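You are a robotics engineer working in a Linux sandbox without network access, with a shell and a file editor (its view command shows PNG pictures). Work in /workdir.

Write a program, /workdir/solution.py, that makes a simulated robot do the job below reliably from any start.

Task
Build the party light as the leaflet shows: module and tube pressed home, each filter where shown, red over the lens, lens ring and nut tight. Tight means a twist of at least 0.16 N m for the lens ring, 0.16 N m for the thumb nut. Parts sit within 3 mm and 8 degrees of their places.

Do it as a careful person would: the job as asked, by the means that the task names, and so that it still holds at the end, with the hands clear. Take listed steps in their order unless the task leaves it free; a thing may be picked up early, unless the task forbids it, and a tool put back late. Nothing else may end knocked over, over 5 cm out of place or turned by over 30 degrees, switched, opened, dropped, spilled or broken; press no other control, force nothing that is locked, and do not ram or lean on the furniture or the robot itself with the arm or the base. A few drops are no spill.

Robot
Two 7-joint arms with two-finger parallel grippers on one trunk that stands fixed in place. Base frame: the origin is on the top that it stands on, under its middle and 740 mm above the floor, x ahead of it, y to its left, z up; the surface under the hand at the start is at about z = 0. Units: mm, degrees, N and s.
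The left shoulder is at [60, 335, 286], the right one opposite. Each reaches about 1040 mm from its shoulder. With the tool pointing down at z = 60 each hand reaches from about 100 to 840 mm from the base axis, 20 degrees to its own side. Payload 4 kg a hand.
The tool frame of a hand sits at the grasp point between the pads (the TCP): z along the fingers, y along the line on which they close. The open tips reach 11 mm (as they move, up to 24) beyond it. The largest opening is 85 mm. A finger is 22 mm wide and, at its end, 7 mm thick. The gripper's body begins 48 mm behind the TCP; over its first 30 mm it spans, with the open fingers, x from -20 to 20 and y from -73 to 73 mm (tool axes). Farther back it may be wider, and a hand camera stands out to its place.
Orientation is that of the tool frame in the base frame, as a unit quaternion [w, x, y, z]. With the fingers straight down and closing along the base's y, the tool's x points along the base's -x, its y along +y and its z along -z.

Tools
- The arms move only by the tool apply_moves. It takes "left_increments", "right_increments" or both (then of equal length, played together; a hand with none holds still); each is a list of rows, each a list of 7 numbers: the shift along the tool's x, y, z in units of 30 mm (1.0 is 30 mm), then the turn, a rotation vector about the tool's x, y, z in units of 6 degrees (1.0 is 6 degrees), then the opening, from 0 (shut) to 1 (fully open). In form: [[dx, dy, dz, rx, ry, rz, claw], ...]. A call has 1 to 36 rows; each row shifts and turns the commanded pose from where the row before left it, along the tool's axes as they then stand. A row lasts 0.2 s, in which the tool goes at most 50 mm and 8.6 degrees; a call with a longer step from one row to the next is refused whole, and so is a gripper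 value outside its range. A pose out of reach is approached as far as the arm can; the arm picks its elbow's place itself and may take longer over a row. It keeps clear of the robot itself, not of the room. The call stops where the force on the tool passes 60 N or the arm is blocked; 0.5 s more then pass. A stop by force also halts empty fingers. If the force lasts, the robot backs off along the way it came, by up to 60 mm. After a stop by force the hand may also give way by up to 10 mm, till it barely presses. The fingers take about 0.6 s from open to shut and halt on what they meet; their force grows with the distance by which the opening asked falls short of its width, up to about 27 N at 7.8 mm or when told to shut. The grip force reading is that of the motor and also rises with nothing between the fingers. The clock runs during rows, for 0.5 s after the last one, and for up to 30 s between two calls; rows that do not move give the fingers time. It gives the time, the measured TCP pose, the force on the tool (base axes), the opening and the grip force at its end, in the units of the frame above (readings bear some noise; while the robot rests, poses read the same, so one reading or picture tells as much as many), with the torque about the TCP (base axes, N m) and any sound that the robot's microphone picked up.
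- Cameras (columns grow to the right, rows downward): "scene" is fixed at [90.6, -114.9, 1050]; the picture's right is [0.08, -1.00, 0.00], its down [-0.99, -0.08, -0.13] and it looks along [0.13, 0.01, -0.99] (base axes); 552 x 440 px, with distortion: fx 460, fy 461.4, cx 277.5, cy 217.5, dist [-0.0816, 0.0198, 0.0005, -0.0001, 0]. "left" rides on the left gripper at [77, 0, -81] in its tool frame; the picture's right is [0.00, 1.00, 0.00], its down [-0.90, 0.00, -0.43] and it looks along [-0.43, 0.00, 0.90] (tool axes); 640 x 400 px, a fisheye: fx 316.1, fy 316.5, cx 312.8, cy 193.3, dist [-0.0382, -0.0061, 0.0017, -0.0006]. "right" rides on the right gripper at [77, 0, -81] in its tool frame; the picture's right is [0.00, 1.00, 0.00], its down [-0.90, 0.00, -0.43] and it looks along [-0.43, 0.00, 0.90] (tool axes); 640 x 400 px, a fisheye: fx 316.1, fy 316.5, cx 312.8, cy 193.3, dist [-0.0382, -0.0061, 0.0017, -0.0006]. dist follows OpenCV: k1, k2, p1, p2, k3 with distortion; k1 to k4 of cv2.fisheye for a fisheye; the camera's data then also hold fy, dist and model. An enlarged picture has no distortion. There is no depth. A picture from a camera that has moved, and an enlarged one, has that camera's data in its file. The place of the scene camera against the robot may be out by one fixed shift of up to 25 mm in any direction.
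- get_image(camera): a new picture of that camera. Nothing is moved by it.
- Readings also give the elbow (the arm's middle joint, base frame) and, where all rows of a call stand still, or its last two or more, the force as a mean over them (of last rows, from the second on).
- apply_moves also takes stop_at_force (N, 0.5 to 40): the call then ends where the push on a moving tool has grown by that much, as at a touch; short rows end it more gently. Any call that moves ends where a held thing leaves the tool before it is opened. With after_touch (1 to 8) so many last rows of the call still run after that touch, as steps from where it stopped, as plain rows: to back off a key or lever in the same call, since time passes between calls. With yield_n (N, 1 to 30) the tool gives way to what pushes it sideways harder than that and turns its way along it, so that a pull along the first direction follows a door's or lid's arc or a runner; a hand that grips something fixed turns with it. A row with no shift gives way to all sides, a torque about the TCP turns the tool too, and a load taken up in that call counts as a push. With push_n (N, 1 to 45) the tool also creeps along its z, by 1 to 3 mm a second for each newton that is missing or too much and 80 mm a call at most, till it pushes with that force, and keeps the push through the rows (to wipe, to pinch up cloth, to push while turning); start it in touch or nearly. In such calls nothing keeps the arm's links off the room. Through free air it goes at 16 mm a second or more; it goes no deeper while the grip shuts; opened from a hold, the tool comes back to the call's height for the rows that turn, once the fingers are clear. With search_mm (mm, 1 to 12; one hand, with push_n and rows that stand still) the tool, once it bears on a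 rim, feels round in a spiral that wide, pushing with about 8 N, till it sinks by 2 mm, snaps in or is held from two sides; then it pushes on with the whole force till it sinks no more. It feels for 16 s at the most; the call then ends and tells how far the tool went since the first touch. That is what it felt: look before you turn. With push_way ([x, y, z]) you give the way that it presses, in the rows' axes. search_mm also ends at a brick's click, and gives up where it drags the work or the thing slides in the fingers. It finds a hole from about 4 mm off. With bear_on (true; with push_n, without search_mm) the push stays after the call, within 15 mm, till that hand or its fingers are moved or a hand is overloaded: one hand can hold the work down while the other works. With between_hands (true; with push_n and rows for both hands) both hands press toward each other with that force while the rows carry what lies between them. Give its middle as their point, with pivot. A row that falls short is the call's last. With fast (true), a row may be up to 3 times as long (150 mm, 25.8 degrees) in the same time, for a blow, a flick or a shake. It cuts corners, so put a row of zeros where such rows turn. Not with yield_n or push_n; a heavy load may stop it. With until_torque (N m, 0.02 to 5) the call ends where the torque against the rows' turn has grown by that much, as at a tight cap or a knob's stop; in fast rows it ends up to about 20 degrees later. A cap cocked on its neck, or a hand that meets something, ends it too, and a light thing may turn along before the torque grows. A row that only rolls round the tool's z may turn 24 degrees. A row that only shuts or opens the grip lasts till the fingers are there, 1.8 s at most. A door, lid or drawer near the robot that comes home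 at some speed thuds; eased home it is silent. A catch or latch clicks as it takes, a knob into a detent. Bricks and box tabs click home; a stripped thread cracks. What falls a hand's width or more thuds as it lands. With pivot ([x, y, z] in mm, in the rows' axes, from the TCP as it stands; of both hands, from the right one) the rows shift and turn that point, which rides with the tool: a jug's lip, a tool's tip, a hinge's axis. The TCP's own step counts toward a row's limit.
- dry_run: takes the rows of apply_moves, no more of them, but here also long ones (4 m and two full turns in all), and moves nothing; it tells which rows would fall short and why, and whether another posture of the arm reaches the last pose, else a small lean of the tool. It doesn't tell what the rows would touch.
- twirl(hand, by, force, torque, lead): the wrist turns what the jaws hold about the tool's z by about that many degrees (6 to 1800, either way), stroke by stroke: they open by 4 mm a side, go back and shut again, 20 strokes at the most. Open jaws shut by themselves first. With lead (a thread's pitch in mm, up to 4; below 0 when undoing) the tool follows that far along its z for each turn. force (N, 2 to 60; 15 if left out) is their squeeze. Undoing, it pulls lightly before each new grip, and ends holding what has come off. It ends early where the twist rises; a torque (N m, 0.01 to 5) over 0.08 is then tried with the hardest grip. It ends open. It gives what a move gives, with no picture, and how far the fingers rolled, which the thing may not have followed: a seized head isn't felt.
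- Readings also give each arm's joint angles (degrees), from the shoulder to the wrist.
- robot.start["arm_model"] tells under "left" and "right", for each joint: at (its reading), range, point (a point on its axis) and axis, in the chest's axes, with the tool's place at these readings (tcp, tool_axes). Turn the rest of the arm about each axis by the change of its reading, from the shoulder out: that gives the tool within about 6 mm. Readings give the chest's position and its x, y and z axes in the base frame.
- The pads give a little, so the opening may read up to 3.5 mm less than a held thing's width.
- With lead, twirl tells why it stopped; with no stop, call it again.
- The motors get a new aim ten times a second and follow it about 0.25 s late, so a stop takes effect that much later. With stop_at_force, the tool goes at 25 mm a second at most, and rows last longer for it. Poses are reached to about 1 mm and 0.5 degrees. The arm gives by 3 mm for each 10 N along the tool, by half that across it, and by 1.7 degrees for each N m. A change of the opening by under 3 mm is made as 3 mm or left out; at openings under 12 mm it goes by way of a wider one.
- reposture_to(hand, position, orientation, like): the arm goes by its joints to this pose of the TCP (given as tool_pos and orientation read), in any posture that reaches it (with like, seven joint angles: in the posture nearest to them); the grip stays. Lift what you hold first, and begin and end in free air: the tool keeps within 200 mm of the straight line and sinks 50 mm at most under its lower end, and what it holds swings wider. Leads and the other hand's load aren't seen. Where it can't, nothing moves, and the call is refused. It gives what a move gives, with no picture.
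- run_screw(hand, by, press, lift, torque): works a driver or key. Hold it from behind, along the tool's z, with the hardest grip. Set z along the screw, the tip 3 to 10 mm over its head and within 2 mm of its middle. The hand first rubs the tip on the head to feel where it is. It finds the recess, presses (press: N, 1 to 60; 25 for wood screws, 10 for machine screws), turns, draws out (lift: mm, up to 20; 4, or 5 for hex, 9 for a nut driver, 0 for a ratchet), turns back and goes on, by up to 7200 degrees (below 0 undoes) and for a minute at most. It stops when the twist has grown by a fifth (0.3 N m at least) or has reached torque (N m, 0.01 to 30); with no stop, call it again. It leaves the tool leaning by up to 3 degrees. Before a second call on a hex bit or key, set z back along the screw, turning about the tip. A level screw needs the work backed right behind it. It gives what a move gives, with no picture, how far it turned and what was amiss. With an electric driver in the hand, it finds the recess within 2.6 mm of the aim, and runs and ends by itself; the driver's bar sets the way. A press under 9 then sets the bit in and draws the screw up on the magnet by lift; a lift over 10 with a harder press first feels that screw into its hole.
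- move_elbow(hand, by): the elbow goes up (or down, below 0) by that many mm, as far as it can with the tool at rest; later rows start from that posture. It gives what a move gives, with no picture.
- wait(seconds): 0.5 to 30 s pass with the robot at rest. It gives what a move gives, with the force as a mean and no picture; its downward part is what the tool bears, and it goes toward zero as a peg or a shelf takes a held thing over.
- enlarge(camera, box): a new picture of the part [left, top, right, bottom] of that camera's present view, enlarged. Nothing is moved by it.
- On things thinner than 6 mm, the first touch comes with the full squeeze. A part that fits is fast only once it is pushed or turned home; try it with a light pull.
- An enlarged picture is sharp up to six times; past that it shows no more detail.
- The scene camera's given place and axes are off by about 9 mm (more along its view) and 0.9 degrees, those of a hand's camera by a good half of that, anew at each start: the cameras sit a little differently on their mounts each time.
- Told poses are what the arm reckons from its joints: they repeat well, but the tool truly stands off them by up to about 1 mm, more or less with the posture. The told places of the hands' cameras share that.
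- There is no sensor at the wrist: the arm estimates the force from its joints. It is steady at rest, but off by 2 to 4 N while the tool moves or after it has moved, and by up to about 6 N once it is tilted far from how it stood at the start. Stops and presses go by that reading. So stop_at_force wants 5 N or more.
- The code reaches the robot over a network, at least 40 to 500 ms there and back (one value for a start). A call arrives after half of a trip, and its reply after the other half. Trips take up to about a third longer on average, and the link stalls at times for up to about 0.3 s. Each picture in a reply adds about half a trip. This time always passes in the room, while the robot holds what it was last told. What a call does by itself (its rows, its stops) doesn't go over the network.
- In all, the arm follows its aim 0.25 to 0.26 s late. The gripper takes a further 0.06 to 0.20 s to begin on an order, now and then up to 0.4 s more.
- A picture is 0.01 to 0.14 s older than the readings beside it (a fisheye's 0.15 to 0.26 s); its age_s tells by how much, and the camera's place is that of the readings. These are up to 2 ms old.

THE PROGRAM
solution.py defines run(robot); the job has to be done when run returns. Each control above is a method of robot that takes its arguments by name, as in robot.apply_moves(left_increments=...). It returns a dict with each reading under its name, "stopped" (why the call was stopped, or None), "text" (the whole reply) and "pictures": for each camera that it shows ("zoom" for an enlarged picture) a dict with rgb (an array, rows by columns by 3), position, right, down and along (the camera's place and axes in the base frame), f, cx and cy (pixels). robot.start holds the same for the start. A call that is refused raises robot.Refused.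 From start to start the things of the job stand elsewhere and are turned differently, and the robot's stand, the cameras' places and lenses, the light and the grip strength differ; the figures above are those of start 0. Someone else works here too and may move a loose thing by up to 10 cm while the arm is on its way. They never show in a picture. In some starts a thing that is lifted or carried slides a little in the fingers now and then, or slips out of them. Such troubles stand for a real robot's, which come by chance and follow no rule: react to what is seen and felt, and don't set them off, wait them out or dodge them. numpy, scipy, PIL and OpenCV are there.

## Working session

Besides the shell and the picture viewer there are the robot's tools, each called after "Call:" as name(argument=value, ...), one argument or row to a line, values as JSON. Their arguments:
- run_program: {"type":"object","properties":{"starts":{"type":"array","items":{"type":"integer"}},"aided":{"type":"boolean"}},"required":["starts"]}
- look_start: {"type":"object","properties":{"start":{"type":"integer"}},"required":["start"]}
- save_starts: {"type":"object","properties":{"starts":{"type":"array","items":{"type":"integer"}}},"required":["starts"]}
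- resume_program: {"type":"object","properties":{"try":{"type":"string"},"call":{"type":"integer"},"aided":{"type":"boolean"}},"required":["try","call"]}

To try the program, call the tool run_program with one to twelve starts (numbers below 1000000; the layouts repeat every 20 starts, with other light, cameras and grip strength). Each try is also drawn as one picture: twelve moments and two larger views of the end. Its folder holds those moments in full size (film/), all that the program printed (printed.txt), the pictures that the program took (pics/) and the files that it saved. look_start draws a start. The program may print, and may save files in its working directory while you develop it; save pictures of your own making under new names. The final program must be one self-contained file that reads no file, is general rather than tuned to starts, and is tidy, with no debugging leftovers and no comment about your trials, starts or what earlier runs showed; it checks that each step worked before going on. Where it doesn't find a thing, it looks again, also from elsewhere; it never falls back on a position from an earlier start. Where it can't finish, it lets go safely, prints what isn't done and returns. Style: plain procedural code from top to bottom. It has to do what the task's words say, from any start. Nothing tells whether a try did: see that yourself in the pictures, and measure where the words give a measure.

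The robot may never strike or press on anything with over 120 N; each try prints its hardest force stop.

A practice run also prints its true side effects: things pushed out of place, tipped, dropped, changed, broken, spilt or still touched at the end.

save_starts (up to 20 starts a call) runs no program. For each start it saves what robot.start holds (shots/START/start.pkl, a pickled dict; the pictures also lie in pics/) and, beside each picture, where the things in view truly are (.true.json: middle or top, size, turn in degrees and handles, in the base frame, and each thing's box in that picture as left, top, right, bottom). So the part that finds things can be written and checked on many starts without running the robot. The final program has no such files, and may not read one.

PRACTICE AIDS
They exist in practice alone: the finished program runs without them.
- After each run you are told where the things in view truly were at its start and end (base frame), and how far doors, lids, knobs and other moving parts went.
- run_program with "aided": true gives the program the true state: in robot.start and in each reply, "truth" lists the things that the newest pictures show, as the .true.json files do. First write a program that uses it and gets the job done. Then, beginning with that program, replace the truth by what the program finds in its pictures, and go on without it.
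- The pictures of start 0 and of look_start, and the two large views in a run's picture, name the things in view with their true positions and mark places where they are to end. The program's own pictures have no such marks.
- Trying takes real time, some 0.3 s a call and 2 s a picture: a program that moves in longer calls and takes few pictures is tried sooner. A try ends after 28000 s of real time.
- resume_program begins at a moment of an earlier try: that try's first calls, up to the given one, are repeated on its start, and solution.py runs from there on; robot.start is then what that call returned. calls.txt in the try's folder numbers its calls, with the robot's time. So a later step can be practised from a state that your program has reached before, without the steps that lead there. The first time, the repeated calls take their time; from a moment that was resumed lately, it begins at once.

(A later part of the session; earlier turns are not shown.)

```bash
cd /workdir; cat src/d_find.py src/e_scan.py
```

```text
# ---------------------------------------------------------------- colours and the table

CELL = 4
GRID = np.stack(np.meshgrid(np.arange(-300, 1000, CELL), np.arange(-1100, 1100, CELL), 0.0, indexing="ij"), -1)[:, :, 0]

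# Hue, its tolerance, least and most saturation; grey is (0, 0) in the plane of log R/G and log B/G.
HUES = {"table": (-64, 28, 0.15, 0.44), "gold": (-75, 24, 0.46, 9), "red": (-8, 28, 0.3, 9),
        "green": (-137, 32, 0.22, 9), "blue": (115, 40, 0.22, 9), "grey": (0, 999, -1, 0.17)}


def tints(view):
    log = np.log(cv2.GaussianBlur(view.image, (0, 0), 2.5 if view.dist is None else 0.7) + 4)
    return np.dstack([log[..., 0] - log[..., 1], log[..., 2] - log[..., 1], log.mean(-1)])


def colours(view):
    """Masks of the picture for each colour, with the wooden table as the reference."""
    tint = tints(view)
    if view.hand not in state.wood:
        state.wood[view.hand] = np.median(tint[(tint[..., 0] - tint[..., 1] > 0.3) & (tint[..., 2] > 3.9)], axis=0)
    tint += (0.12, -0.25, 0) - state.wood[view.hand]
    hue, saturation, light = heading(tint), length(tint[..., :2]), tint[..., 2]
    masks = {name: (abs(wrapped(hue - middle)) < width) & (saturation > least) & (saturation < most)
             for name, (middle, width, least, most) in HUES.items()}
    masks["table"] &= light > -1
    masks["dark"] = (saturation < 0.25) & (light < -0.2)
    masks["pale"] = masks["grey"] & (light > -0.45)
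    return masks


def shows(view, mask, points):
    """Whether each point falls on the mask."""
    pixels = np.round(project(view, points)).astype(int)
    inside = in_picture(view, pixels)
    return inside & mask[pixels[..., 1] * inside, pixels[..., 0] * inside]


def on_map(values, points):
    cells = np.clip(np.round((points - GRID[0, 0])[..., :2] / CELL).astype(int), 0, np.array(values.shape) - 1)
    return values[cells[..., 0], cells[..., 1]]


def blobs(mask, across):
    """The mask without what is narrower than so many cells."""
    brush = cv2.getStructuringElement(cv2.MORPH_ELLIPSE, (across, across))
    return cv2.morphologyEx(mask.astype(np.uint8), cv2.MORPH_OPEN, brush) > 0


def add_to_map(view):
    masks = colours(view)
    _, labels = cv2.connectedComponents(shows(view, blobs(masks["table"], 3), GRID).astype(np.uint8))
    bare = labels == np.argmax(np.bincount(labels.ravel(), minlength=2)[1:]) + 1
    slope = length(np.stack(np.gradient(cv2.GaussianBlur(tints(view)[..., 2], (0, 0), 0.8)), -1))
    plain = bare & shows(view, cv2.blur(slope, (3, 3)) < 0.035, GRID)
    state.space = np.maximum(state.space, CELL * distance_transform_edt(plain))
    state.bare |= bare
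    state.paper |= shows(view, masks["pale"], GRID)


def map_clutter():
    """Whatever hides the table and is no part of the job, with a height that goes by its size and place."""
    for name, pose in state.things.items():
        state.bare |= gap_to(body(name), pose, GRID + 8 * UP) < 16
    depth, side, _ = np.moveaxis(local(state.leaflet, GRID), -1, 0)
    hidden = ~state.bare & ((depth < -15) | (abs(side) > 260))
    state.clutter = [(CELL * distance_transform_edt(~mask), top) for mask, top in
                     [(blobs(hidden, 3), 20), (blobs(hidden, 17), 60), (blobs(hidden & (depth > -15), 17), 280)]]


def find_leaflet():
    """The pose of the easel's front edge: 420 mm of paper with bare table before it and at its sides."""
    evidence = np.where(state.bare, 1, -1 * state.paper).astype(np.float32)
    best = (1.7, None)
    for yaw in range(-90, 91):
        depth, side, _ = np.moveaxis(local(frame(GRID[64, 64], (0, 0, yaw)), GRID[:129, :129]), -1, 0)
        areas = [(1, (abs(depth + 10) < 10) & (abs(side) < 230)), (-1, (abs(depth - 30) < 30) & (abs(side) < 210)),
                 (0.5, (abs(depth - 15) < 15) & (abs(abs(side) - 225) < 15))]
        kernel = sum(weight * area / area.sum() for weight, area in areas).astype(np.float32)
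        score = cv2.filter2D(evidence, -1, kernel, borderType=cv2.BORDER_CONSTANT)
        if score.max() > best[0]:
            best = score.max(), frame(GRID.reshape(-1, 3)[score.argmax()], (0, 0, yaw))
    return best[1]


# ---------------------------------------------------------------- finding the parts

def band(radius, height, x=0, y=0):
    return circle(radius, 12) + (x, y, height)


def box_band(margin, height):
    ring = circle(1, 24)
    return ring / abs(ring).max(1)[:, None] * (79 + margin, 59 + margin, 0) + (38, 0, height)


# Points of each thing, and the colour that a picture shows there.
SIGNS = {
    "housing": [(band(29, 40), "dark"), (box_band(-12, 40), "dark"), (band(12, 51), "pale"), (box_band(22, 0), "table")],
    "wheel": [(band(27, 6), "pale"), (band(67, 6), "pale"), (band(84, 3), "table"),
              (np.concatenate([band(9, 3, x, y) for x, y in SPOKES]), "table")],
    "tube": [(band(17, 41), "grey"), (band(18, 37), "grey"), (band(38, 22), "table")],
    "ring": [(band(18.5, 14), "dark"), (band(8, 14), "grey"), (band(33, 6), "table")],
    "module": [(band(6, 18), "pale"), (band(4, 4), "gold"), (band(6, 24), "pale"), (band(23, 16), "table")],
    "nut": [(band(7, 15), "gold"), (band(11, 13), "gold"), (band(24, 6), "table")],
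    **{name: [(band(5, 12), colour), (band(12, 13), colour), (band(26, 6), "table")]
       for name, colour in dict(red="red", yellow="gold", blue="blue", green="green").items()},
}
LOOKOUTS = [(300, 280), (300, 30), (300, -30), (300, -280), (180, -520), (480, -450), (180, 520), (480, 400),
            (160, 120), (160, -120), (420, 120), (420, -120), (-20, -600), (-20, 600)]


def stances(name):
    """The ways in which a thing may rest on the table."""
    if name == "module":
        return [frame(11.4 * UP, yaw * UP) @ frame((-18, 0, 0), (0, 90, 0)) for yaw in range(0, 360, 15)]
    return [frame(turn=yaw * UP) for yaw in {"housing": range(0, 360, 4), "wheel": range(0, 90, 4)}.get(name, [0])]


def likeness(view, masks, signs, pose, places):
    """Shifts a pose to each of the places; gives those where the colours agree, and how well they do."""
    scores = np.ones(len(places))
    for points, colour in signs:
        share = shows(view, masks[colour], places[:, None] + carried(pose, points)).mean(1)
        places, scores = places[share > 0.3], (scores * share)[share > 0.3]
    return places, scores


def candidates(view, name):
    """Places where the picture has the colours of a thing, best first, each with its likeliest poses."""
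    masks, found = colours(view), []
    places = GRID[length((GRID - view.camera[:3, 3])[..., :2]) < 400]
    places = likeness(view, masks, SIGNS[name][:1], stances(name)[0], places)[0]
    places = places[np.min([gap_to(*thing, places + 5 * UP) for thing in obstacles()], axis=0) > 0]
    for stance in stances(name):
        found += [(score, place, stance) for place, score in zip(*likeness(view, masks, SIGNS[name], stance, places))]
    found.sort(key=lambda entry: -entry[0])
    while found and found[0][0] > 0.15:
        best = found[0][1]
        poses = {id(stance): frame(place) @ stance for _, place, stance in found[::-1] if length(place - best) < 12}
        order = dict.fromkeys(id(stance) for _, place, stance in found if length(place - best) < 12)
        yield [poses[key] for key in order][:6]
        found = [entry for entry in found if length(entry[1] - best) > 30]


def blockers(view, name):
    """What may hide a thing from the camera."""
    near = [(SHAPES[other], pose) for other, pose in state.things.items() if other != name]
    if state.held and state.held.name != name:
        near.append((SHAPES[state.held.name], view.tool @ state.held.pose))
    return near + [(fingers(view.width), view.tool)]


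def fit_in_place(view, name, pose, reach=10):
    """Fits a thing that keeps its height and its way of resting."""
    turn = 8 if name in ("housing", "wheel") or abs(pose[2, 2]) < 0.7 else 0
    return fit(view, SHAPES[name], pose, (6, 6, 0, 0, 0, turn), reach, blockers(view, name))


def scan(hand, names):
    """Looks about from where the hand is, and notes those of the named things that it finds."""
    view = wide_view(hand)
    add_to_map(view)
    for name in names:
        for poses, _ in zip(candidates(view, name), range(3)):
            close = close_view(hand, carried(poses[0], 1.2 * contour(name)))
            pose, quality = max((fit_in_place(close, name, pose) for pose in poses), key=QUALITY)
            if quality > 0.65:
                state.things[name] = pose
                break
    map_clutter()


def viewpoint(spot, distance):
    """A hand and a pose from which its camera looks at a spot on the table, or None."""
    for hand in sorted(SIDE, key=lambda hand: (holds(hand), length(shoulder(hand) - spot))):
        yaw = heading(spot - shoulder(hand))
        poses = np.array([(0, 0, 0, yaw + turn, pitch) for pitch in (25, 0, 45)
                          for turn in (0, 40, -40, 80, -80, 130, -130)])
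        poses[:, :3] = spot - tool_axes(poses) @ carried(CAMERA, distance * UP)
        joints = posture(hand, poses)
        for pose in poses[(joint_room(joints) > 3) & (clearance(hand, joints, 85) > 30)]:
            return hand, pose
    return None


def survey(names, spots, least=0):
    """Looks from above one spot after another until all the named things are found."""
    for name in names:
        state.things.pop(name, None)
    for spot in spots:
        missing = [name for name in names if name not in state.things]
        if not missing and least <= 0:
            return
        place = viewpoint(np.array([*spot, 0.0]), 440)
        if place:
            try:
                travel(*place)
            except Trouble:
                continue
            hand, least = place[0], least - 1
            if not holds(hand):
                set_opening(hand, 85)
                if not state.calibrated[hand]:
                    calibrate(hand)
            scan(hand, missing)
    missing = [name for name in names if name not in state.things]
    if missing:
        raise Trouble("cannot find the " + ", ".join(missing))


def begin(robot):
    """Reads the start, finds the leaflet and parks both arms."""
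    vars(state).update(
        robot=robot, lens=robot.start["pictures"], read={}, command={}, aim={}, fast=False, held=None,
        things={}, coming=[], clutter=[], wood={},
        last={}, done=["housing"], setbacks=0, dice=np.random.default_rng(0),
        space=np.zeros(GRID.shape[:2]), bare=np.zeros(GRID.shape[:2], bool), paper=np.zeros(GRID.shape[:2], bool),
        mount=dict.fromkeys(SIDE, CAMERA), calibrated=dict.fromkeys(SIDE, False),
        opening=dict.fromkeys(SIDE, 85), parked=dict.fromkeys(SIDE, True))
    note(robot.start)
    for hand in SIDE:
        set_aim(hand, measured_frame(hand))
        add_to_map(as_view(hand, state.lens[hand]))
        go(hand, raised(state.aim[hand], max(0, HIGH - state.aim[hand][2])), rest=2)
        add_to_map(wide_view(hand))
    state.parking = {hand: state.aim[hand].copy() for hand in SIDE}
    state.leaflet = find_leaflet()
    if state.leaflet is None:
        raise Trouble("cannot find the leaflet")
    for hand in SIDE:
        park(hand)
```

```bash
cd /workdir; cat src/f_plan.py src/g_act.py
```

```text
# ---------------------------------------------------------------- choosing grips

def part(width, pads, base, seat, rim, rest):
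    """A part's width in the fingers and how far above its foot they end; what it is mounted on, and where;
    the heights of its foot on the rim of that place and when it has been set in."""
    return SimpleNamespace(**locals())


PARTS = {
    "module": part(22.8, 11, "housing", (0, 0, 41.5), 51, 42.5),
    "tube": part(40.2, 14, "housing", (0, 0, 40), 51, 41),
    "ring": part(43.8, 4, "housing", (0, 0, 74), 82, 78.2),
    "wheel": part(24.6, 8, "housing", (50, 0, 97.4), 132, 97.4),
    "red": part(31.6, 8.5, "wheel", (-50, 0, 0), 103.4, 97.4),
    "yellow": part(31.6, 8.5, "wheel", (0, 50, 0), 103.4, 97.4),
    "blue": part(31.6, 8.5, "wheel", (50, 0, 0), 103.4, 97.4),
    "green": part(31.6, 8.5, "wheel", (0, -50, 0), 103.4, 97.4),
    "nut": part(28.2, 4, "wheel", (0, 0, 24), 132, 127),
}
SPARE = 12


def seat_of(name):
    base = PARTS[name].base
    return (state.things[base] if base in state.done else seat_of(base)) @ frame(PARTS[name].seat)


def rest_of(name):
    """Where a part comes to rest when it is put in, before any screwing."""
    pose = seat_of(name)
    pose[2, 3] = PARTS[name].rest
    return pose


def grip_for(name, lean):
    """The pose of a part in the tool frame, when the fingers lean so far from its axis."""
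    c, s = np.cos(np.radians(lean)), np.sin(np.radians(lean))
    height = PARTS[name].pads + 11 * abs(s) if c > -0.3 else SHAPES[name][0][-1][-1] - 3 - 11 * abs(s)
    tip = tool_frame([8 * s * abs(s), 0, height, 0, lean])
    return np.linalg.inv(tip @ frame(-tips(PARTS[name].width) * UP))


def tool_poses(grip, pose, step=10):
    """The tool poses, all round, at which a part held with this grip has this pose."""
    lean = np.degrees(np.arctan2(grip[0, 2], -grip[2, 2]))
    if abs(pose[2, 2]) > 0.7:
        spin = heading((tool_frame([0, 0, 0, 0, lean]) @ grip)[:3, 0])
        yaws = heading(pose[:3, 0]) - spin + np.arange(0, 360, step)
    else:
        yaws = heading(pose[:3, 2]) + np.array([0, 180])
    ahead = pose[0, 2] * np.cos(np.radians(yaws)) + pose[1, 2] * np.sin(np.radians(yaws))
    poses = np.c_[np.zeros((len(yaws), 3)), yaws, wrapped(lean - np.degrees(np.arctan2(ahead, pose[2, 2])))]
    poses[:, :3] = pose[:3, 3] - tool_axes(poses) @ grip[:3, 3]
    return poses


def nearest_yaw(poses, yaw):
    return poses[np.argmin(abs(wrapped(poses[:, 3] - yaw)))]


def hover(poses):
    return np.maximum(raised(poses, 45), [-np.inf, -np.inf, LOW, -np.inf, -np.inf])


def costs(hand, poses, width):
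    """How awkward each pose is for an arm; endless where it is out of reach or too close to something."""
    joints = posture(hand, poses)
    room = np.minimum(joint_room(joints), joint_room(posture(hand, hover(poses))))
    gap, usable = np.zeros(len(poses)), (room > 2) & (abs(poses[:, 4]) < 70)
    if usable.any():
        gap[usable] = clearance(hand, joints[usable], width)
    cost = abs(poses[:, 4]) - 2.5 * np.minimum(gap, 16) - np.minimum(room, 20)
    return np.where(gap > 3, cost + state.dice.normal(0, 6 * state.setbacks, len(poses)), np.inf)


def placing_costs(hand, name, poses, goal):
    """On the housing the camera is best kept above the fingers and on the side away from the shaft."""
    cost = costs(hand, poses, PARTS[name].width + SPARE)
    if goal[2, 3] > 30:
        cost += np.maximum(-poses[:, 4], 0)
        way = goal[:3, 3] - carried(state.things["housing"], np.array([50, 0, 0]))
        way = way if length(way[:2]) > 20 else -state.things["housing"][:3, 0]
        cost += abs(wrapped(poses[:, 3] - heading(way))) * (0.3 if name == "wheel" else 0.08)
    return cost


def plan_move(name, pose, goal):
    """The cost, hand, grip and tool pose for taking a part so that it can be put at the goal."""
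    best = (np.inf, None, None, None)
    tilts = 90 - 90 * np.round([pose[2, 2], goal[2, 2]])
    extras = range(-40, 41, 10) if tilts[0] == tilts[1] else range(-20, 21, 10)
    for hand in SIDE:
        for lean in {wrapped(sign * (tilts.mean() + extra)) for sign in (1, -1) for extra in extras}:
            grip = grip_for(name, lean)
            takes, puts = tool_poses(grip, pose), tool_poses(grip, goal)
            taking = costs(hand, takes, PARTS[name].width + SPARE)
            if taking.min() < np.inf:
                putting = placing_costs(hand, name, puts, goal)
                total = taking + (np.tile(putting.reshape(4, 9).min(0), 4) if name == "wheel" else putting.min())
                best = min(best, (total.min() + 10 * state.parked[hand], hand, grip, takes[total.argmin()]),
                           key=itemgetter(0))
    return best


def plan_placing(goal):
    """The cost and the tool pose for putting the held part at a goal."""
    held = state.held
    poses = tool_poses(held.pose, goal, 90 if held.name == "wheel" else 10)
    cost = placing_costs(held.hand, held.name, poses, goal)
    return cost.min(), poses[cost.argmin()]


def free_spots(name):
    """Places on the table with room for a part, the nearest to the housing first."""
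    spots, need = GRID[::10, ::10].reshape(-1, 3), PARTS[name].width / 2 + 45 + 60 * (name == "wheel")
    spots = spots[(room_at(spots + 5 * UP) > need) & (on_map(state.space, spots) > need)]
    spots = spots[length((spots - seat_of("wheel")[:3, 3])[:, :2]) > 150]
    return spots[np.argsort(length(spots - state.things["housing"][:3, 3]))]


def way_station(name):
    """Where to put a part down so that the next grip can take it to its place."""
    options = []
    for spot in free_spots(name)[:60]:
        for stance in stances(name)[::2]:
            station = frame(spot) @ stance
            first = plan_placing(station)[0] if state.held else plan_move(name, state.things[name], station)[0]
            if first < np.inf:
                options.append((first + 2 * min(plan_move(name, station, rest_of(name))[0], 500), station))
        if sum(cost < 500 for cost, _ in options) >= 8:
            break
    if not options:
        raise Trouble(f"cannot reach the {name}")
    return min(options, key=itemgetter(0))[1]


def gets_shut_in(name):
    """Whether a part on the table will be out of reach once the wheel is on."""
    state.coming = [("wheel", seat_of("wheel"))]
    cost = plan_move(name, state.things[name], rest_of(name))[0]
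    state.coming = []
    return cost == np.inf


def screwing_range(name):
    """A hand, the pose at which its strokes begin, and how far it can turn clockwise from there."""
    poses, options = tool_poses(grip_for(name, 0), seat_of(name) @ frame(1 * UP))[::-1], []
    for hand in SIDE:
        usable = np.tile(costs(hand, poses, PARTS[name].width + 10) < np.inf, 2)
        for first in range(36):
            sweep = 10 * np.cumprod(usable[first:first + 29]).sum() - 10
            options.append((min(sweep, 110) + sweep / 20 - 15 * state.parked[hand], hand, poses[first], sweep))
    _, hand, pose, sweep = max(options, key=itemgetter(0))
    if sweep < 40:
        raise Trouble(f"no room to turn the {name}")
    return hand, pose, sweep


# ---------------------------------------------------------------- handling parts

def look(hand, name, pose):
    return close_view(hand, carried(pose, 1.15 * contour(name)))


def find(name):
    """Looks for a thing from above where it last was, and then from farther and farther away."""
    last = state.last[name][:2, 3]
    survey([name], [last, *sorted(LOOKOUTS, key=lambda spot: length(spot - last))])


def lose(name, pose, why):
    state.things.pop(name, None)
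    state.last[name] = pose
    return Trouble(f"the {name} {why}")


def is_held(hand, name):
    return abs(state.read[hand + "_width"] - PARTS[name].width) < 3.5


def pick(name, hand, grip, pose):
    """Measures a part from just above, grips it and lifts it."""
    width, believed = PARTS[name].width, state.things[name]
    set_opening(hand, width + SPARE)
    travel(hand, raised(pose, 70))
    seen, quality = fit_in_place(look(hand, name, believed), name, believed)
    if quality < 0.55:
        raise lose(name, believed, "is not where it was")
    state.things[name] = seen
    planned, pose = pose, nearest_yaw(tool_poses(grip, seen), pose[3])
    if length(pose[:3] - planned[:3]) > 8:
        raise Trouble(f"the {name} has moved")
    pitch = np.radians(pose[4])
    pose[2] = max(pose[2], 2 + tips(width) * np.cos(pitch) + 11 * abs(np.sin(pitch)))
    go(hand, raised(pose, 50))
    if go(hand, pose, rest=2, step=5, stop_at_force=8):
        raise lose(name, seen, "or something near it is in the fingers' way")
    set_opening(hand, 0)
    if not is_held(hand, name):
        raise lose(name, seen, "was missed")
    state.held = SimpleNamespace(name=name, hand=hand, pose=np.linalg.inv(measured_frame(hand)) @ state.things.pop(name))
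    state.held.pose[1, 3] = 0
    go(hand, hover(pose), step=20)


def measure_grip():
    """Finds how the part sits in the fingers."""
    held = state.held
    if not is_held(held.hand, held.name):
        raise Trouble(f"the {held.name} has left the fingers")
    view = look(held.hand, held.name, measured_frame(held.hand) @ held.pose)
    shape, pose, axes = SHAPES[held.name], view.tool @ held.pose, view.tool[:3, :3]
    spin, hidden = 3 if held.name == "wheel" else 0, [(fingers(view.width), view.tool)]
    pose, quality = fit(view, shape, pose, (2, 0.5, 0, 0, 2, spin), 4, hidden, axes)
    slid, better = fit(view, shape, pose, (5, 0.5, 5, 0, 10, spin), 12, hidden, axes)
    if better > quality + 0.1:
        pose, quality = slid, better
    if quality < 0.4:
        raise Trouble(f"cannot see how the {held.name} is held")
    held.pose = np.linalg.inv(view.tool) @ pose


def measure_base(hand, name):
    """Measures the housing or the mounted wheel, and moves what is mounted on it along."""
    believed = state.things[name]
    pose, quality = fit_in_place(look(hand, name, believed), name, believed, reach=6)
    if quality < 0.45:
        raise Trouble(f"the {name} is not where it was")
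    for other in [name, *state.done[state.done.index(name) + 1:]]:
        state.things[other] = pose @ np.linalg.inv(believed) @ state.things[other]


def carry_to(goal):
    """Brings the held part over a goal."""
    cost, pose = plan_placing(goal)
    if cost == np.inf:
        raise Trouble(f"cannot put the {state.held.name} there with this grip")
    travel(state.held.hand, hover(pose), rest=3)
    measure_grip()


def pose_for(goal):
    """The tool pose, near the present one, that puts the held part at a goal."""
    return nearest_yaw(tool_poses(state.held.pose, goal), state.aim[state.held.hand][3])


def foot_height():
    return (measured_frame(state.held.hand) @ state.held.pose)[2, 3]


def release(pose):
    """Opens the fingers and draws them up."""
    hand, name = state.held.hand, state.held.name
    state.held, state.things[name] = None, pose
    set_opening(hand, PARTS[name].width + SPARE - 3)
    go(hand, hover(state.aim[hand]), rest=2, step=15)


def put_down():
    """Sets the held part on a free spot of the table."""
    hand, station = state.held.hand, way_station(state.held.name)
    state.space[length((GRID - station[:3, 3])[..., :2]) < 50] = 0
    carry_to(station)
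    pose = pose_for(station)
    go(hand, hover(pose))
    go(hand, raised(pose, 40), step=20)
    if go(hand, raised(pose, 6), step=5, stop_at_force=8) and foot_height() > station[2, 3] + 5:
        raise Trouble("something is in the way")
    go(hand, raised(pose, -1), step=1.5, stop_at_force=6)
    release(station)


def seat(name):
    """Lowers the held part into its place; where it meets the rim, tries a little to each side."""
    hand, spec = state.held.hand, PARTS[name]
    pose, clear = pose_for(rest_of(name)), spec.rim - spec.rest + 4
    if name == "tube":
        state.sounds.clear()
    go(hand, hover(pose))
    if go(hand, raised(pose, clear), step=10, stop_at_force=8):
        raise Trouble(f"something is in the way of the {name}")
    for count, shift in enumerate([np.zeros(3), *circle(1.1, 6), *circle(2.2, 9)]):
        attempt = pose + [*shift, (0, 2, -2)[count % 3] * (name == "wheel"), 0]
        go(hand, raised(attempt, state.aim[hand][2] - pose[2]), rest=1)
        go(hand, raised(attempt, -2 if spec.push < 10 else -20), rest=2, step=1.5, stop_at_force=spec.push)
        if not is_held(hand, name):
            raise Trouble(f"the {name} has left the fingers")
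        L('   seat', name, count, 'foot %.1f' % foot_height(), state.read[hand + '_wrist_force'])
        if foot_height() < spec.rest + 1.8:
            return
        go(hand, raised(state.aim[hand], 4))
    raise Trouble(f"the {name} does not go in")


def check(hand, name, goal, tolerance):
    """Looks whether a part that has been let go sits where it should."""
    view = look(hand, name, goal)
    hidden, spin = blockers(view, name), 3 if name == "wheel" else 0
    pose, quality = max((fit(view, SHAPES[name], frame(z * UP) @ goal, (1, 1, 2, 0, 0, spin), 3, hidden)
                         for z in (0, 3, 6, 9)), key=QUALITY)
    L('   check', name, local(goal, pose[:3, 3]), 'q %.2f' % quality)
    if quality < 0.45:
        raise lose(name, goal, "is not at its place")
    state.things[name] = pose if name == "wheel" else goal
    if length(pose[:3, 3] - goal[:3, 3]) > tolerance:
        state.things[name] = pose
        raise Trouble(f"the {name} is not home")


def take(name, direct=True):
    """Picks a part up for its place or, where one grip will not do, for another spot on the table."""
    if name not in state.things:
        find(name)
    cost, *plan = plan_move(name, state.things[name], rest_of(name))
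    if cost == np.inf or not direct:
        cost, *plan = plan_move(name, state.things[name], way_station(name))
    pick(name, *plan)


def shift(name):
    if not state.held:
        take(name, direct=False)
    put_down()


def mount(name):
    """Gets a part into a grip that suits its place, and puts it there."""
    if state.held and state.setbacks % 3 == 2:
        put_down()
    for _ in range(3):
        if not state.held:
            take(name)
        if plan_placing(rest_of(name))[0] < np.inf:
            break
        put_down()
    else:
        raise Trouble(f"found no grip for the {name}")
    hand = state.held.hand
    carry_to(rest_of(name))
    measure_base(hand, PARTS[name].base)
    seat(name)
    release(rest_of(name))
    check(hand, name, rest_of(name), 3)


def twist(hand):
    return state.read[hand + "_moment"][2]


def straddle(name):
    """Lowers open fingers round a part on its axis. Gives the hand, its pose and how far it can turn."""
    hand, start, sweep = screwing_range(name)
    set_opening(hand, PARTS[name].width + 9)
    travel(hand, hover(start))
    measure_base(hand, PARTS[name].base)
    start = nearest_yaw(tool_poses(grip_for(name, 0), seat_of(name) @ frame(1 * UP)), start[3])
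    go(hand, raised(start, 45), step=20)
    if go(hand, start, rest=1, step=5, stop_at_force=8):
        raise Trouble(f"something is in the way of the {name}")
    return hand, start, sweep


def tighten(name):
    """Turns a part clockwise, stroke by stroke, until the twist is high at the end of one and all through the next.

    The ring is borne down on, since it would otherwise lever the tube out of its seat.
    """
    hand, start, sweep = straddle(name)
    idle, high, depth = [twist(hand)], 0, 8 if name == "ring" else 3
    for _ in range(int(1800 if name == "ring" else 3400) // sweep + 2):
        set_opening(hand, 0)
        if not is_held(hand, name):
            raise lose(name, seat_of(name), "was missed")
        if name == "ring" and state.sounds[-1:] != ["snap"]:
            state.sounds.clear()
            go(hand, raised(start, -20), step=1.5, stop_at_force=28)
        confirming, high, stroke = high > 0, 0, 0
        while stroke < sweep and high < 2 + confirming:
            step = min(12 if high or confirming and not stroke else 60, sweep - stroke)
            roll(hand, -step, start[2] - depth)
            stroke += step
            high = high + 1 if twist(hand) - np.median(idle) > 0.24 else 0
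            confirming &= high > 0
            L('   twist', stroke, '%.2f' % (twist(hand) - np.median(idle)), state.read[hand + '_wrist_force'], state.read[hand + '_tool_pos'], state.read[hand + '_width'])
        roll(hand, 0, start[2] - 3)
        set_opening(hand, PARTS[name].width + 9)
        if confirming and high == 3 and (state.sounds[-1:] != ["pop"] or name == "nut"):
            go(hand, hover(state.aim[hand]), rest=2, step=15)
            return check(hand, name, seat_of(name), 2.5)
        roll(hand, stroke, start[2])
        idle.append(twist(hand))
    raise Trouble(f"the {name} does not get tight")


def back_off():
    """After a setback: opens fingers that hold nothing, and lifts the hands."""
    for hand in SIDE:
        held = state.held if state.held and state.held.hand == hand else None
        if held and not is_held(hand, held.name):
            state.last[held.name], state.held, held = measured_frame(hand), None, None
        if not held and state.opening[hand] == 0:
            set_opening(hand, min(85, max(30, state.read[hand + "_width"] + 10)))
        if state.aim[hand][2] < LOW + 20:
            go(hand, hover(state.aim[hand]), step=15)


def persist(action, name):
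    """Tries a step again after each setback, a limited number of times."""
    for state.setbacks in range(6):
        try:
            return action(name)
        except Trouble as trouble:
            print(f"{trouble}; trying again")
            back_off()
    raise Trouble(f"gave up on the {name}")


def run(robot):
    try:
        begin(robot)
        survey(list(SIGNS), LOOKOUTS, least=3)
        for name in PARTS:
            if name == "wheel":
                for other in filter(gets_shut_in, list(PARTS)[4:]):
                    persist(shift, other)
            persist(mount, name)
            if name in ("ring", "nut"):
                persist(tighten, name)
            state.done.append(name)
    except Trouble as trouble:
        print(f"{trouble}. Not done: {', '.join(name for name in PARTS if name not in state.done)}")
    for hand in SIDE:
        if not state.parked[hand]:
            park(hand)
    print("done", state.done)
```

```bash
cd /workdir; cat dev/log.py dev/mk.sh dev/ed.py; echo ------; cat dev/x0.py; echo -----; cat dev/x1.py; echo ----; cat dev/m2.py dev/mock.py; ls runs | tail -40
```

```text
import pickle as _pk, time as _time
np.set_printoptions(precision=1, suppress=True, linewidth=200)
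_N=[0]
_as_view=as_view
def as_view(hand,picture):
    v=_as_view(hand,picture);v.id=None
    if picture is not state.robot.start["pictures"][hand]:
        _N[0]+=1;v.id=_N[0]
        ok,png=cv2.imencode('.png',picture['rgb'])
        _pk.dump(dict(png=png,view={k:x for k,x in vars(v).items() if k!='image'},things=dict(state.things),held=state.held and vars(state.held).copy(),leaflet=getattr(state,'leaflet',None),wood=dict(state.wood),truth=state.read.get('truth')),open(f'v{v.id:03d}.pkl','wb'))
    return v
_LONG=dict(housing='party light housing',wheel='filter wheel',tube='lens tube',ring='lens ring',nut='thumb nut',module='led module',red='red filter',green='green filter',blue='blue filter',yellow='yellow filter')
_LOG=open('log.txt','w')
def L(*a):print(f"{state.read.get('time',0):6.1f}",*a,file=_LOG,flush=True)
_FF=open('fits.pkl','wb');_TOP=['']
_fit=fit
def fit(view,shape,pose,freedom,reach,blockers=(),axes=None):
    P,q=_fit(view,shape,pose,freedom,reach,blockers,axes)
    _FF.write(_pk.dumps(dict(id=view.id,shape=shape,pose=pose,freedom=freedom,reach=reach,blockers=blockers,axes=axes,out=P,q=q)));_FF.flush()
    n=[k for k in SHAPES if SHAPES[k] is shape]
    if n and (q>.4 or view.dist is None and _TOP[-1]!='scan'):L('  fit',view.id,n[0] if n else 'pads',P[:3,3],'moved',(P-pose)[:3,3],Rotation.from_matrix(P[:3,:3]@pose[:3,:3].T).as_rotvec(degrees=True),'q %.2f'%q)
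    return P,q
_note=note
def note(reply):
    r=_note(reply)
    x=[l[:110] for l in reply['text'].splitlines() if l.startswith('heard') or 'out of reach' in l]+([reply['stopped'][:110]] if reply.get('stopped') else [])
    if x:L('   !',x)
    return r
def _trace(name):
    f=globals()[name]
    def g(*a,**k):
        L(name,*[x for x in a if isinstance(x,(str,int,float)) or (isinstance(x,np.ndarray) and x.ndim==1)])
        _TOP.append(name)
        try:return f(*a,**k)
        except Trouble as e:
            if not hasattr(e,'seen'):L(name,'TROUBLE',e);e.seen=1
            raise
        finally:_TOP.pop()
    globals()[name]=g
for _n in 'travel scan survey park pick mount put_down seat tighten shift release check find measure_base back_off'.split():
    if _n in globals():_trace(_n)

def _tr(n):
    t=[t for t in (state.read.get('truth') or []) if t['name']==_LONG[n]]
    return t and (t[0]['centre'],t[0]['yaw'],t[0]['tilt'],t[0]['foot_top_z'])
_look=look
def look(hand,name,pose):
    v=_look(hand,name,pose);L('  truth',name,_tr(name));return v
_cv=close_view
def close_view(hand,points):
    r=state.robot
    if not hasattr(r,'_wrapped'):
        e=r.enlarge
        def en(**k):
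            x=e(**k);state.read['truth']=x.get('truth');return x
        try:r.enlarge=en;r._wrapped=1
        except Exception:pass
    return _cv(hand,points)
cd /workdir && cat src/[a-y]_*.py dev/log.py $@ > solution.py && python3 -m py_compile solution.py
def sub(f,a,b):
    f='/workdir/src/'+f if '/' not in f else f
    s=open(f).read();assert s.count(a)==1,(f,a,s.count(a));open(f,'w').write(s.replace(a,b))
------

def xinit(robot):
    vars(state).update(robot=robot, read={}, sounds=[], held=None, things={}, coming=[], clutter=[], wood={}, last={}, done=["housing"], setbacks=0,
        mount=dict.fromkeys(SIDE, CAMERA), opening={}, parked=dict.fromkeys(SIDE, True))
    note(robot.start)
    r=note(robot.wait(seconds=0.5))
    state.aim = {hand: measured(hand) for hand in SIDE}
    state.opening={h:(0 if r[h+'_gripper_force']>10 else r[h+'_width']) for h in SIDE}
def rep(tag,hand,truth=()):
    r=state.read
    s=f"{r['time']:6.1f} {tag:14s} aim {state.aim[hand]} pos {r[hand+'_tool_pos']} F {r[hand+'_wrist_force']} M {r[hand+'_moment']} w {r[hand+'_width']} g {r[hand+'_gripper_force']} {state.sounds}"
    state.sounds.clear()
    if truth:
        x=state.robot.get_image(camera=hand);t=x.get('truth') or []
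        if 'heard' in x['text']:s+=' IMG'+x['text']
        for n in truth:
            s+='\n        '+' '.join(f"{n} {x['centre']} yaw {x['yaw']} tilt {x['tilt']} z {x['foot_top_z']}" for x in t if x['name']==_LONG[n])
    print(s,flush=True)
def sync(h):
    state.aim[h]=measured(h)
def force(h):return np.array(state.read[h+'_wrist_force'])
def tgo(h,p,**k):
    for _ in range(3):
        try:return go(h,p,**k)
        except Trouble as e:print('   TROUBLE',e)
def xthings():
    state.things={n:np.array(p) for n,p in BLOB['things'].items()};state.leaflet=np.array(BLOB['leaflet'])
    state.parking={h:state.aim[h].copy() for h in SIDE};state.dice=np.random.default_rng(0)
def fix(h,c,back):
    print('   FIX')
    set_opening(h,53);tgo(h,raised(state.aim[h],60))
    pose=np.array([317.9,-121.3,67.5,210.,50.])
    travel(h,raised(pose,60));go(h,pose,rest=1,step=8)
    set_opening(h,0)
    for z in range(-4,-20,-2):
        tgo(h,raised(pose,z),rest=0);snap='snap' in state.sounds;rep('  fix %d'%z,h)
        if snap:break
    tgo(h,raised(pose,-2));set_opening(h,53);go(h,raised(pose,60),step=15)
    travel(h,raised(back,50));go(h,back,rest=1,step=10)
-----

def run(robot):
    xinit(robot);h='left';xthings();state.parked[h]=False
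    for n in('ring','tube','module'):state.things.pop(n)
    T=('tube','ring')
    go(h,raised(state.aim[h],70),step=15)
    c=np.array([306.5,-127.8]);yaw=52.8
    at=lambda z,d=(0,0),y=0:np.r_[c+d,z,yaw+y,0]
    travel(h,at(150));go(h,at(99),rest=1,step=10);rep('there',h,T)
    def shut():
        for w in (46,43,40,0):
            set_opening(h,w);rep('  w %d'%w,h)
    def opened():
        set_opening(h,40);set_opening(h,50);ok='snap' in state.sounds;rep('open',h,T[:1]);return ok
    X,Y=tool_axes(at(0))[:2,0],tool_axes(at(0))[:2,1]
    inward=(shoulder(h)[:2]-c);inward/=length(inward)
    for way,down in ((Y,0),(-Y,0),(X,0),(-X,0),(Y,6),(-X,6)):
        shut();print(way,down)
        d0=inward*down*0.25
        if down:go(h,at(99-down,d0),rest=1);rep('down',h)
        for k in np.arange(1,9,1.):
            go(h,at(99-down,d0+way*k),rest=0);pop='pop' in state.sounds;rep('side %.1f'%k,h)
            if pop:break
        go(h,at(99-down/2),rest=1);rep('back',h)
        if not opened() and pop:fix(h,c,at(99))
        go(h,at(99))
----
exec(open('/workdir/dev/vz.py').read());exec(open('/workdir/dev/mock.py').read())
def world(s):
    r=Mock(s);global wide_view
    wide_view=lambda hand:SimpleNamespace(**{**vars(as_view(hand,r.start['pictures'][hand])),'camera':CAM[hand]})
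    state.read=r.start;CAM={h:measured_frame(h)@CAMERA for h in SIDE};begin(r);T=truth(s)
    state.things={n:true_pose(T,n) for n in LONG}
    state.bare=(GRID[...,0]>-100)
    for k,t in T.items():
        if k not in LONG.values() and k!='leaflet':state.bare&=length(GRID[...,:2]-t['centre'][:2])>t['size'][0]/2
    state.space=CELL*distance_transform_edt(state.bare);map_clutter();return T
for s in map(int,sys.argv[1:]):
  for mh in ([None] if not os.environ.get('MH') else range(0,360,45)):
    T=world(s);t=time.time();out=[]
    if mh is not None:state.things['module']=frame((*T['led module']['centre'][:2],11.5),(0,0,mh))@frame(turn=(0,90,0))@frame((0,0,-14))
    for n in PARTS:
        try:
            if n=='wheel':
                for m in list(PARTS)[4:]:
                    if gets_shut_in(m):
                        S=way_station(m);c,h,g,p=plan_move(m,state.things[m],S);out.append(f'<{m} {h[0]}{p[4]:.0f} {c:.0f}>{S[0,3]:.0f},{S[1,3]:.0f}>');state.things[m]=S
            c,h,g,p=plan_move(n,state.things[n],rest_of(n));pre=''
            if c==np.inf:
                S=way_station(n);c,h,g,p=plan_move(n,state.things[n],S);pre=f'[{h[0]}{p[4]:.0f} {c:.0f}>{S[0,3]:.0f},{S[1,3]:.0f}]';state.things[n]=S
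                c,h,g,p=plan_move(n,state.things[n],rest_of(n))
            out.append(f'{n[:3]}{pre}:{h[0]}{p[4]:.0f}({c:.0f})')
            state.things[n]=seat_of(n)
            if n in('ring','nut'):h,p,sw=screwing_range(n);out.append(f'{h[0]}sw{sw}')
        except Trouble as e:out.append('!!'+str(e));state.things[n]=seat_of(n)
        state.done.append(n)
        if mh is not None:break
    print(s,*out,round(time.time()-t))
import pickle,json,glob,numpy as np
from scipy.spatial.transform import Rotation as Rot
def truth(s):
    T={}
    for k in (s%20,s%20+20):
      for f in sorted(glob.glob(f'/workdir/shots/{k}/pics/*.true.json')):
        for t in json.load(open(f))['things']: T.setdefault(t['name'],t)
    return T
class Mock:
    class Refused(Exception):pass
    def __init__(s,n):
        s.start=pickle.load(open(f'/workdir/shots/{n}/start.pkl','rb'));s.start['truth']=list(truth(n).values());s.r=dict(s.start);s.rows=0
    def get(s,h):
        q=s.r[h+'_orientation'];return np.array(s.r[h+'_tool_pos'],float),Rot.from_quat([*q[1:],q[0]])
    def put(s,h,p,R):
        q=R.as_quat();s.r[h+'_orientation']=[q[3],*q[:3]];s.r[h+'_tool_pos']=list(p)
    def apply_moves(s,**k):
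        for h in('left','right'):
            rows=k.get(h+'_increments',[]);assert len(rows)<=36
            for row in rows:
                assert np.linalg.norm(row[:3])*30<=50 and (np.linalg.norm(row[3:6])*6<=8.6 or np.linalg.norm(row[:5])<1e-6),row
                p,R=s.get(h);s.put(h,p+R.apply(row[:3])*30,R*Rot.from_rotvec(np.array(row[3:6])*6,degrees=True));s.r[h+'_width']=row[6]*85;s.rows+=1
        return dict(s.r)
    def reposture_to(s,hand,position,orientation,like):
        s.r[hand+'_tool_pos']=position;s.r[hand+'_orientation']=orientation;s.r[hand+'_joint angles']=like;return dict(s.r)
    def get_image(s,camera):return dict(s.r)
    def enlarge(s,camera,box):return dict(pictures=dict(zoom=s.r['pictures'][camera]))
015_start7
016_start7
017_start7
018_start7
019_start7
020_start7
022_start2
022_start6
023_start2
023_start6
024_start2
024_start6
025_start1
025_start10
025_start11
025_start12
025_start16
025_start3
026_start12
027_start12
028_start2
028_start7
029_start0
029_start1
029_start10
029_start11
029_start2
029_start3
029_start4
029_start5
029_start6
029_start7
029_start8
029_start9
030_start7
031_start7
032_start7
033_start7
034_start7
035_start7
```

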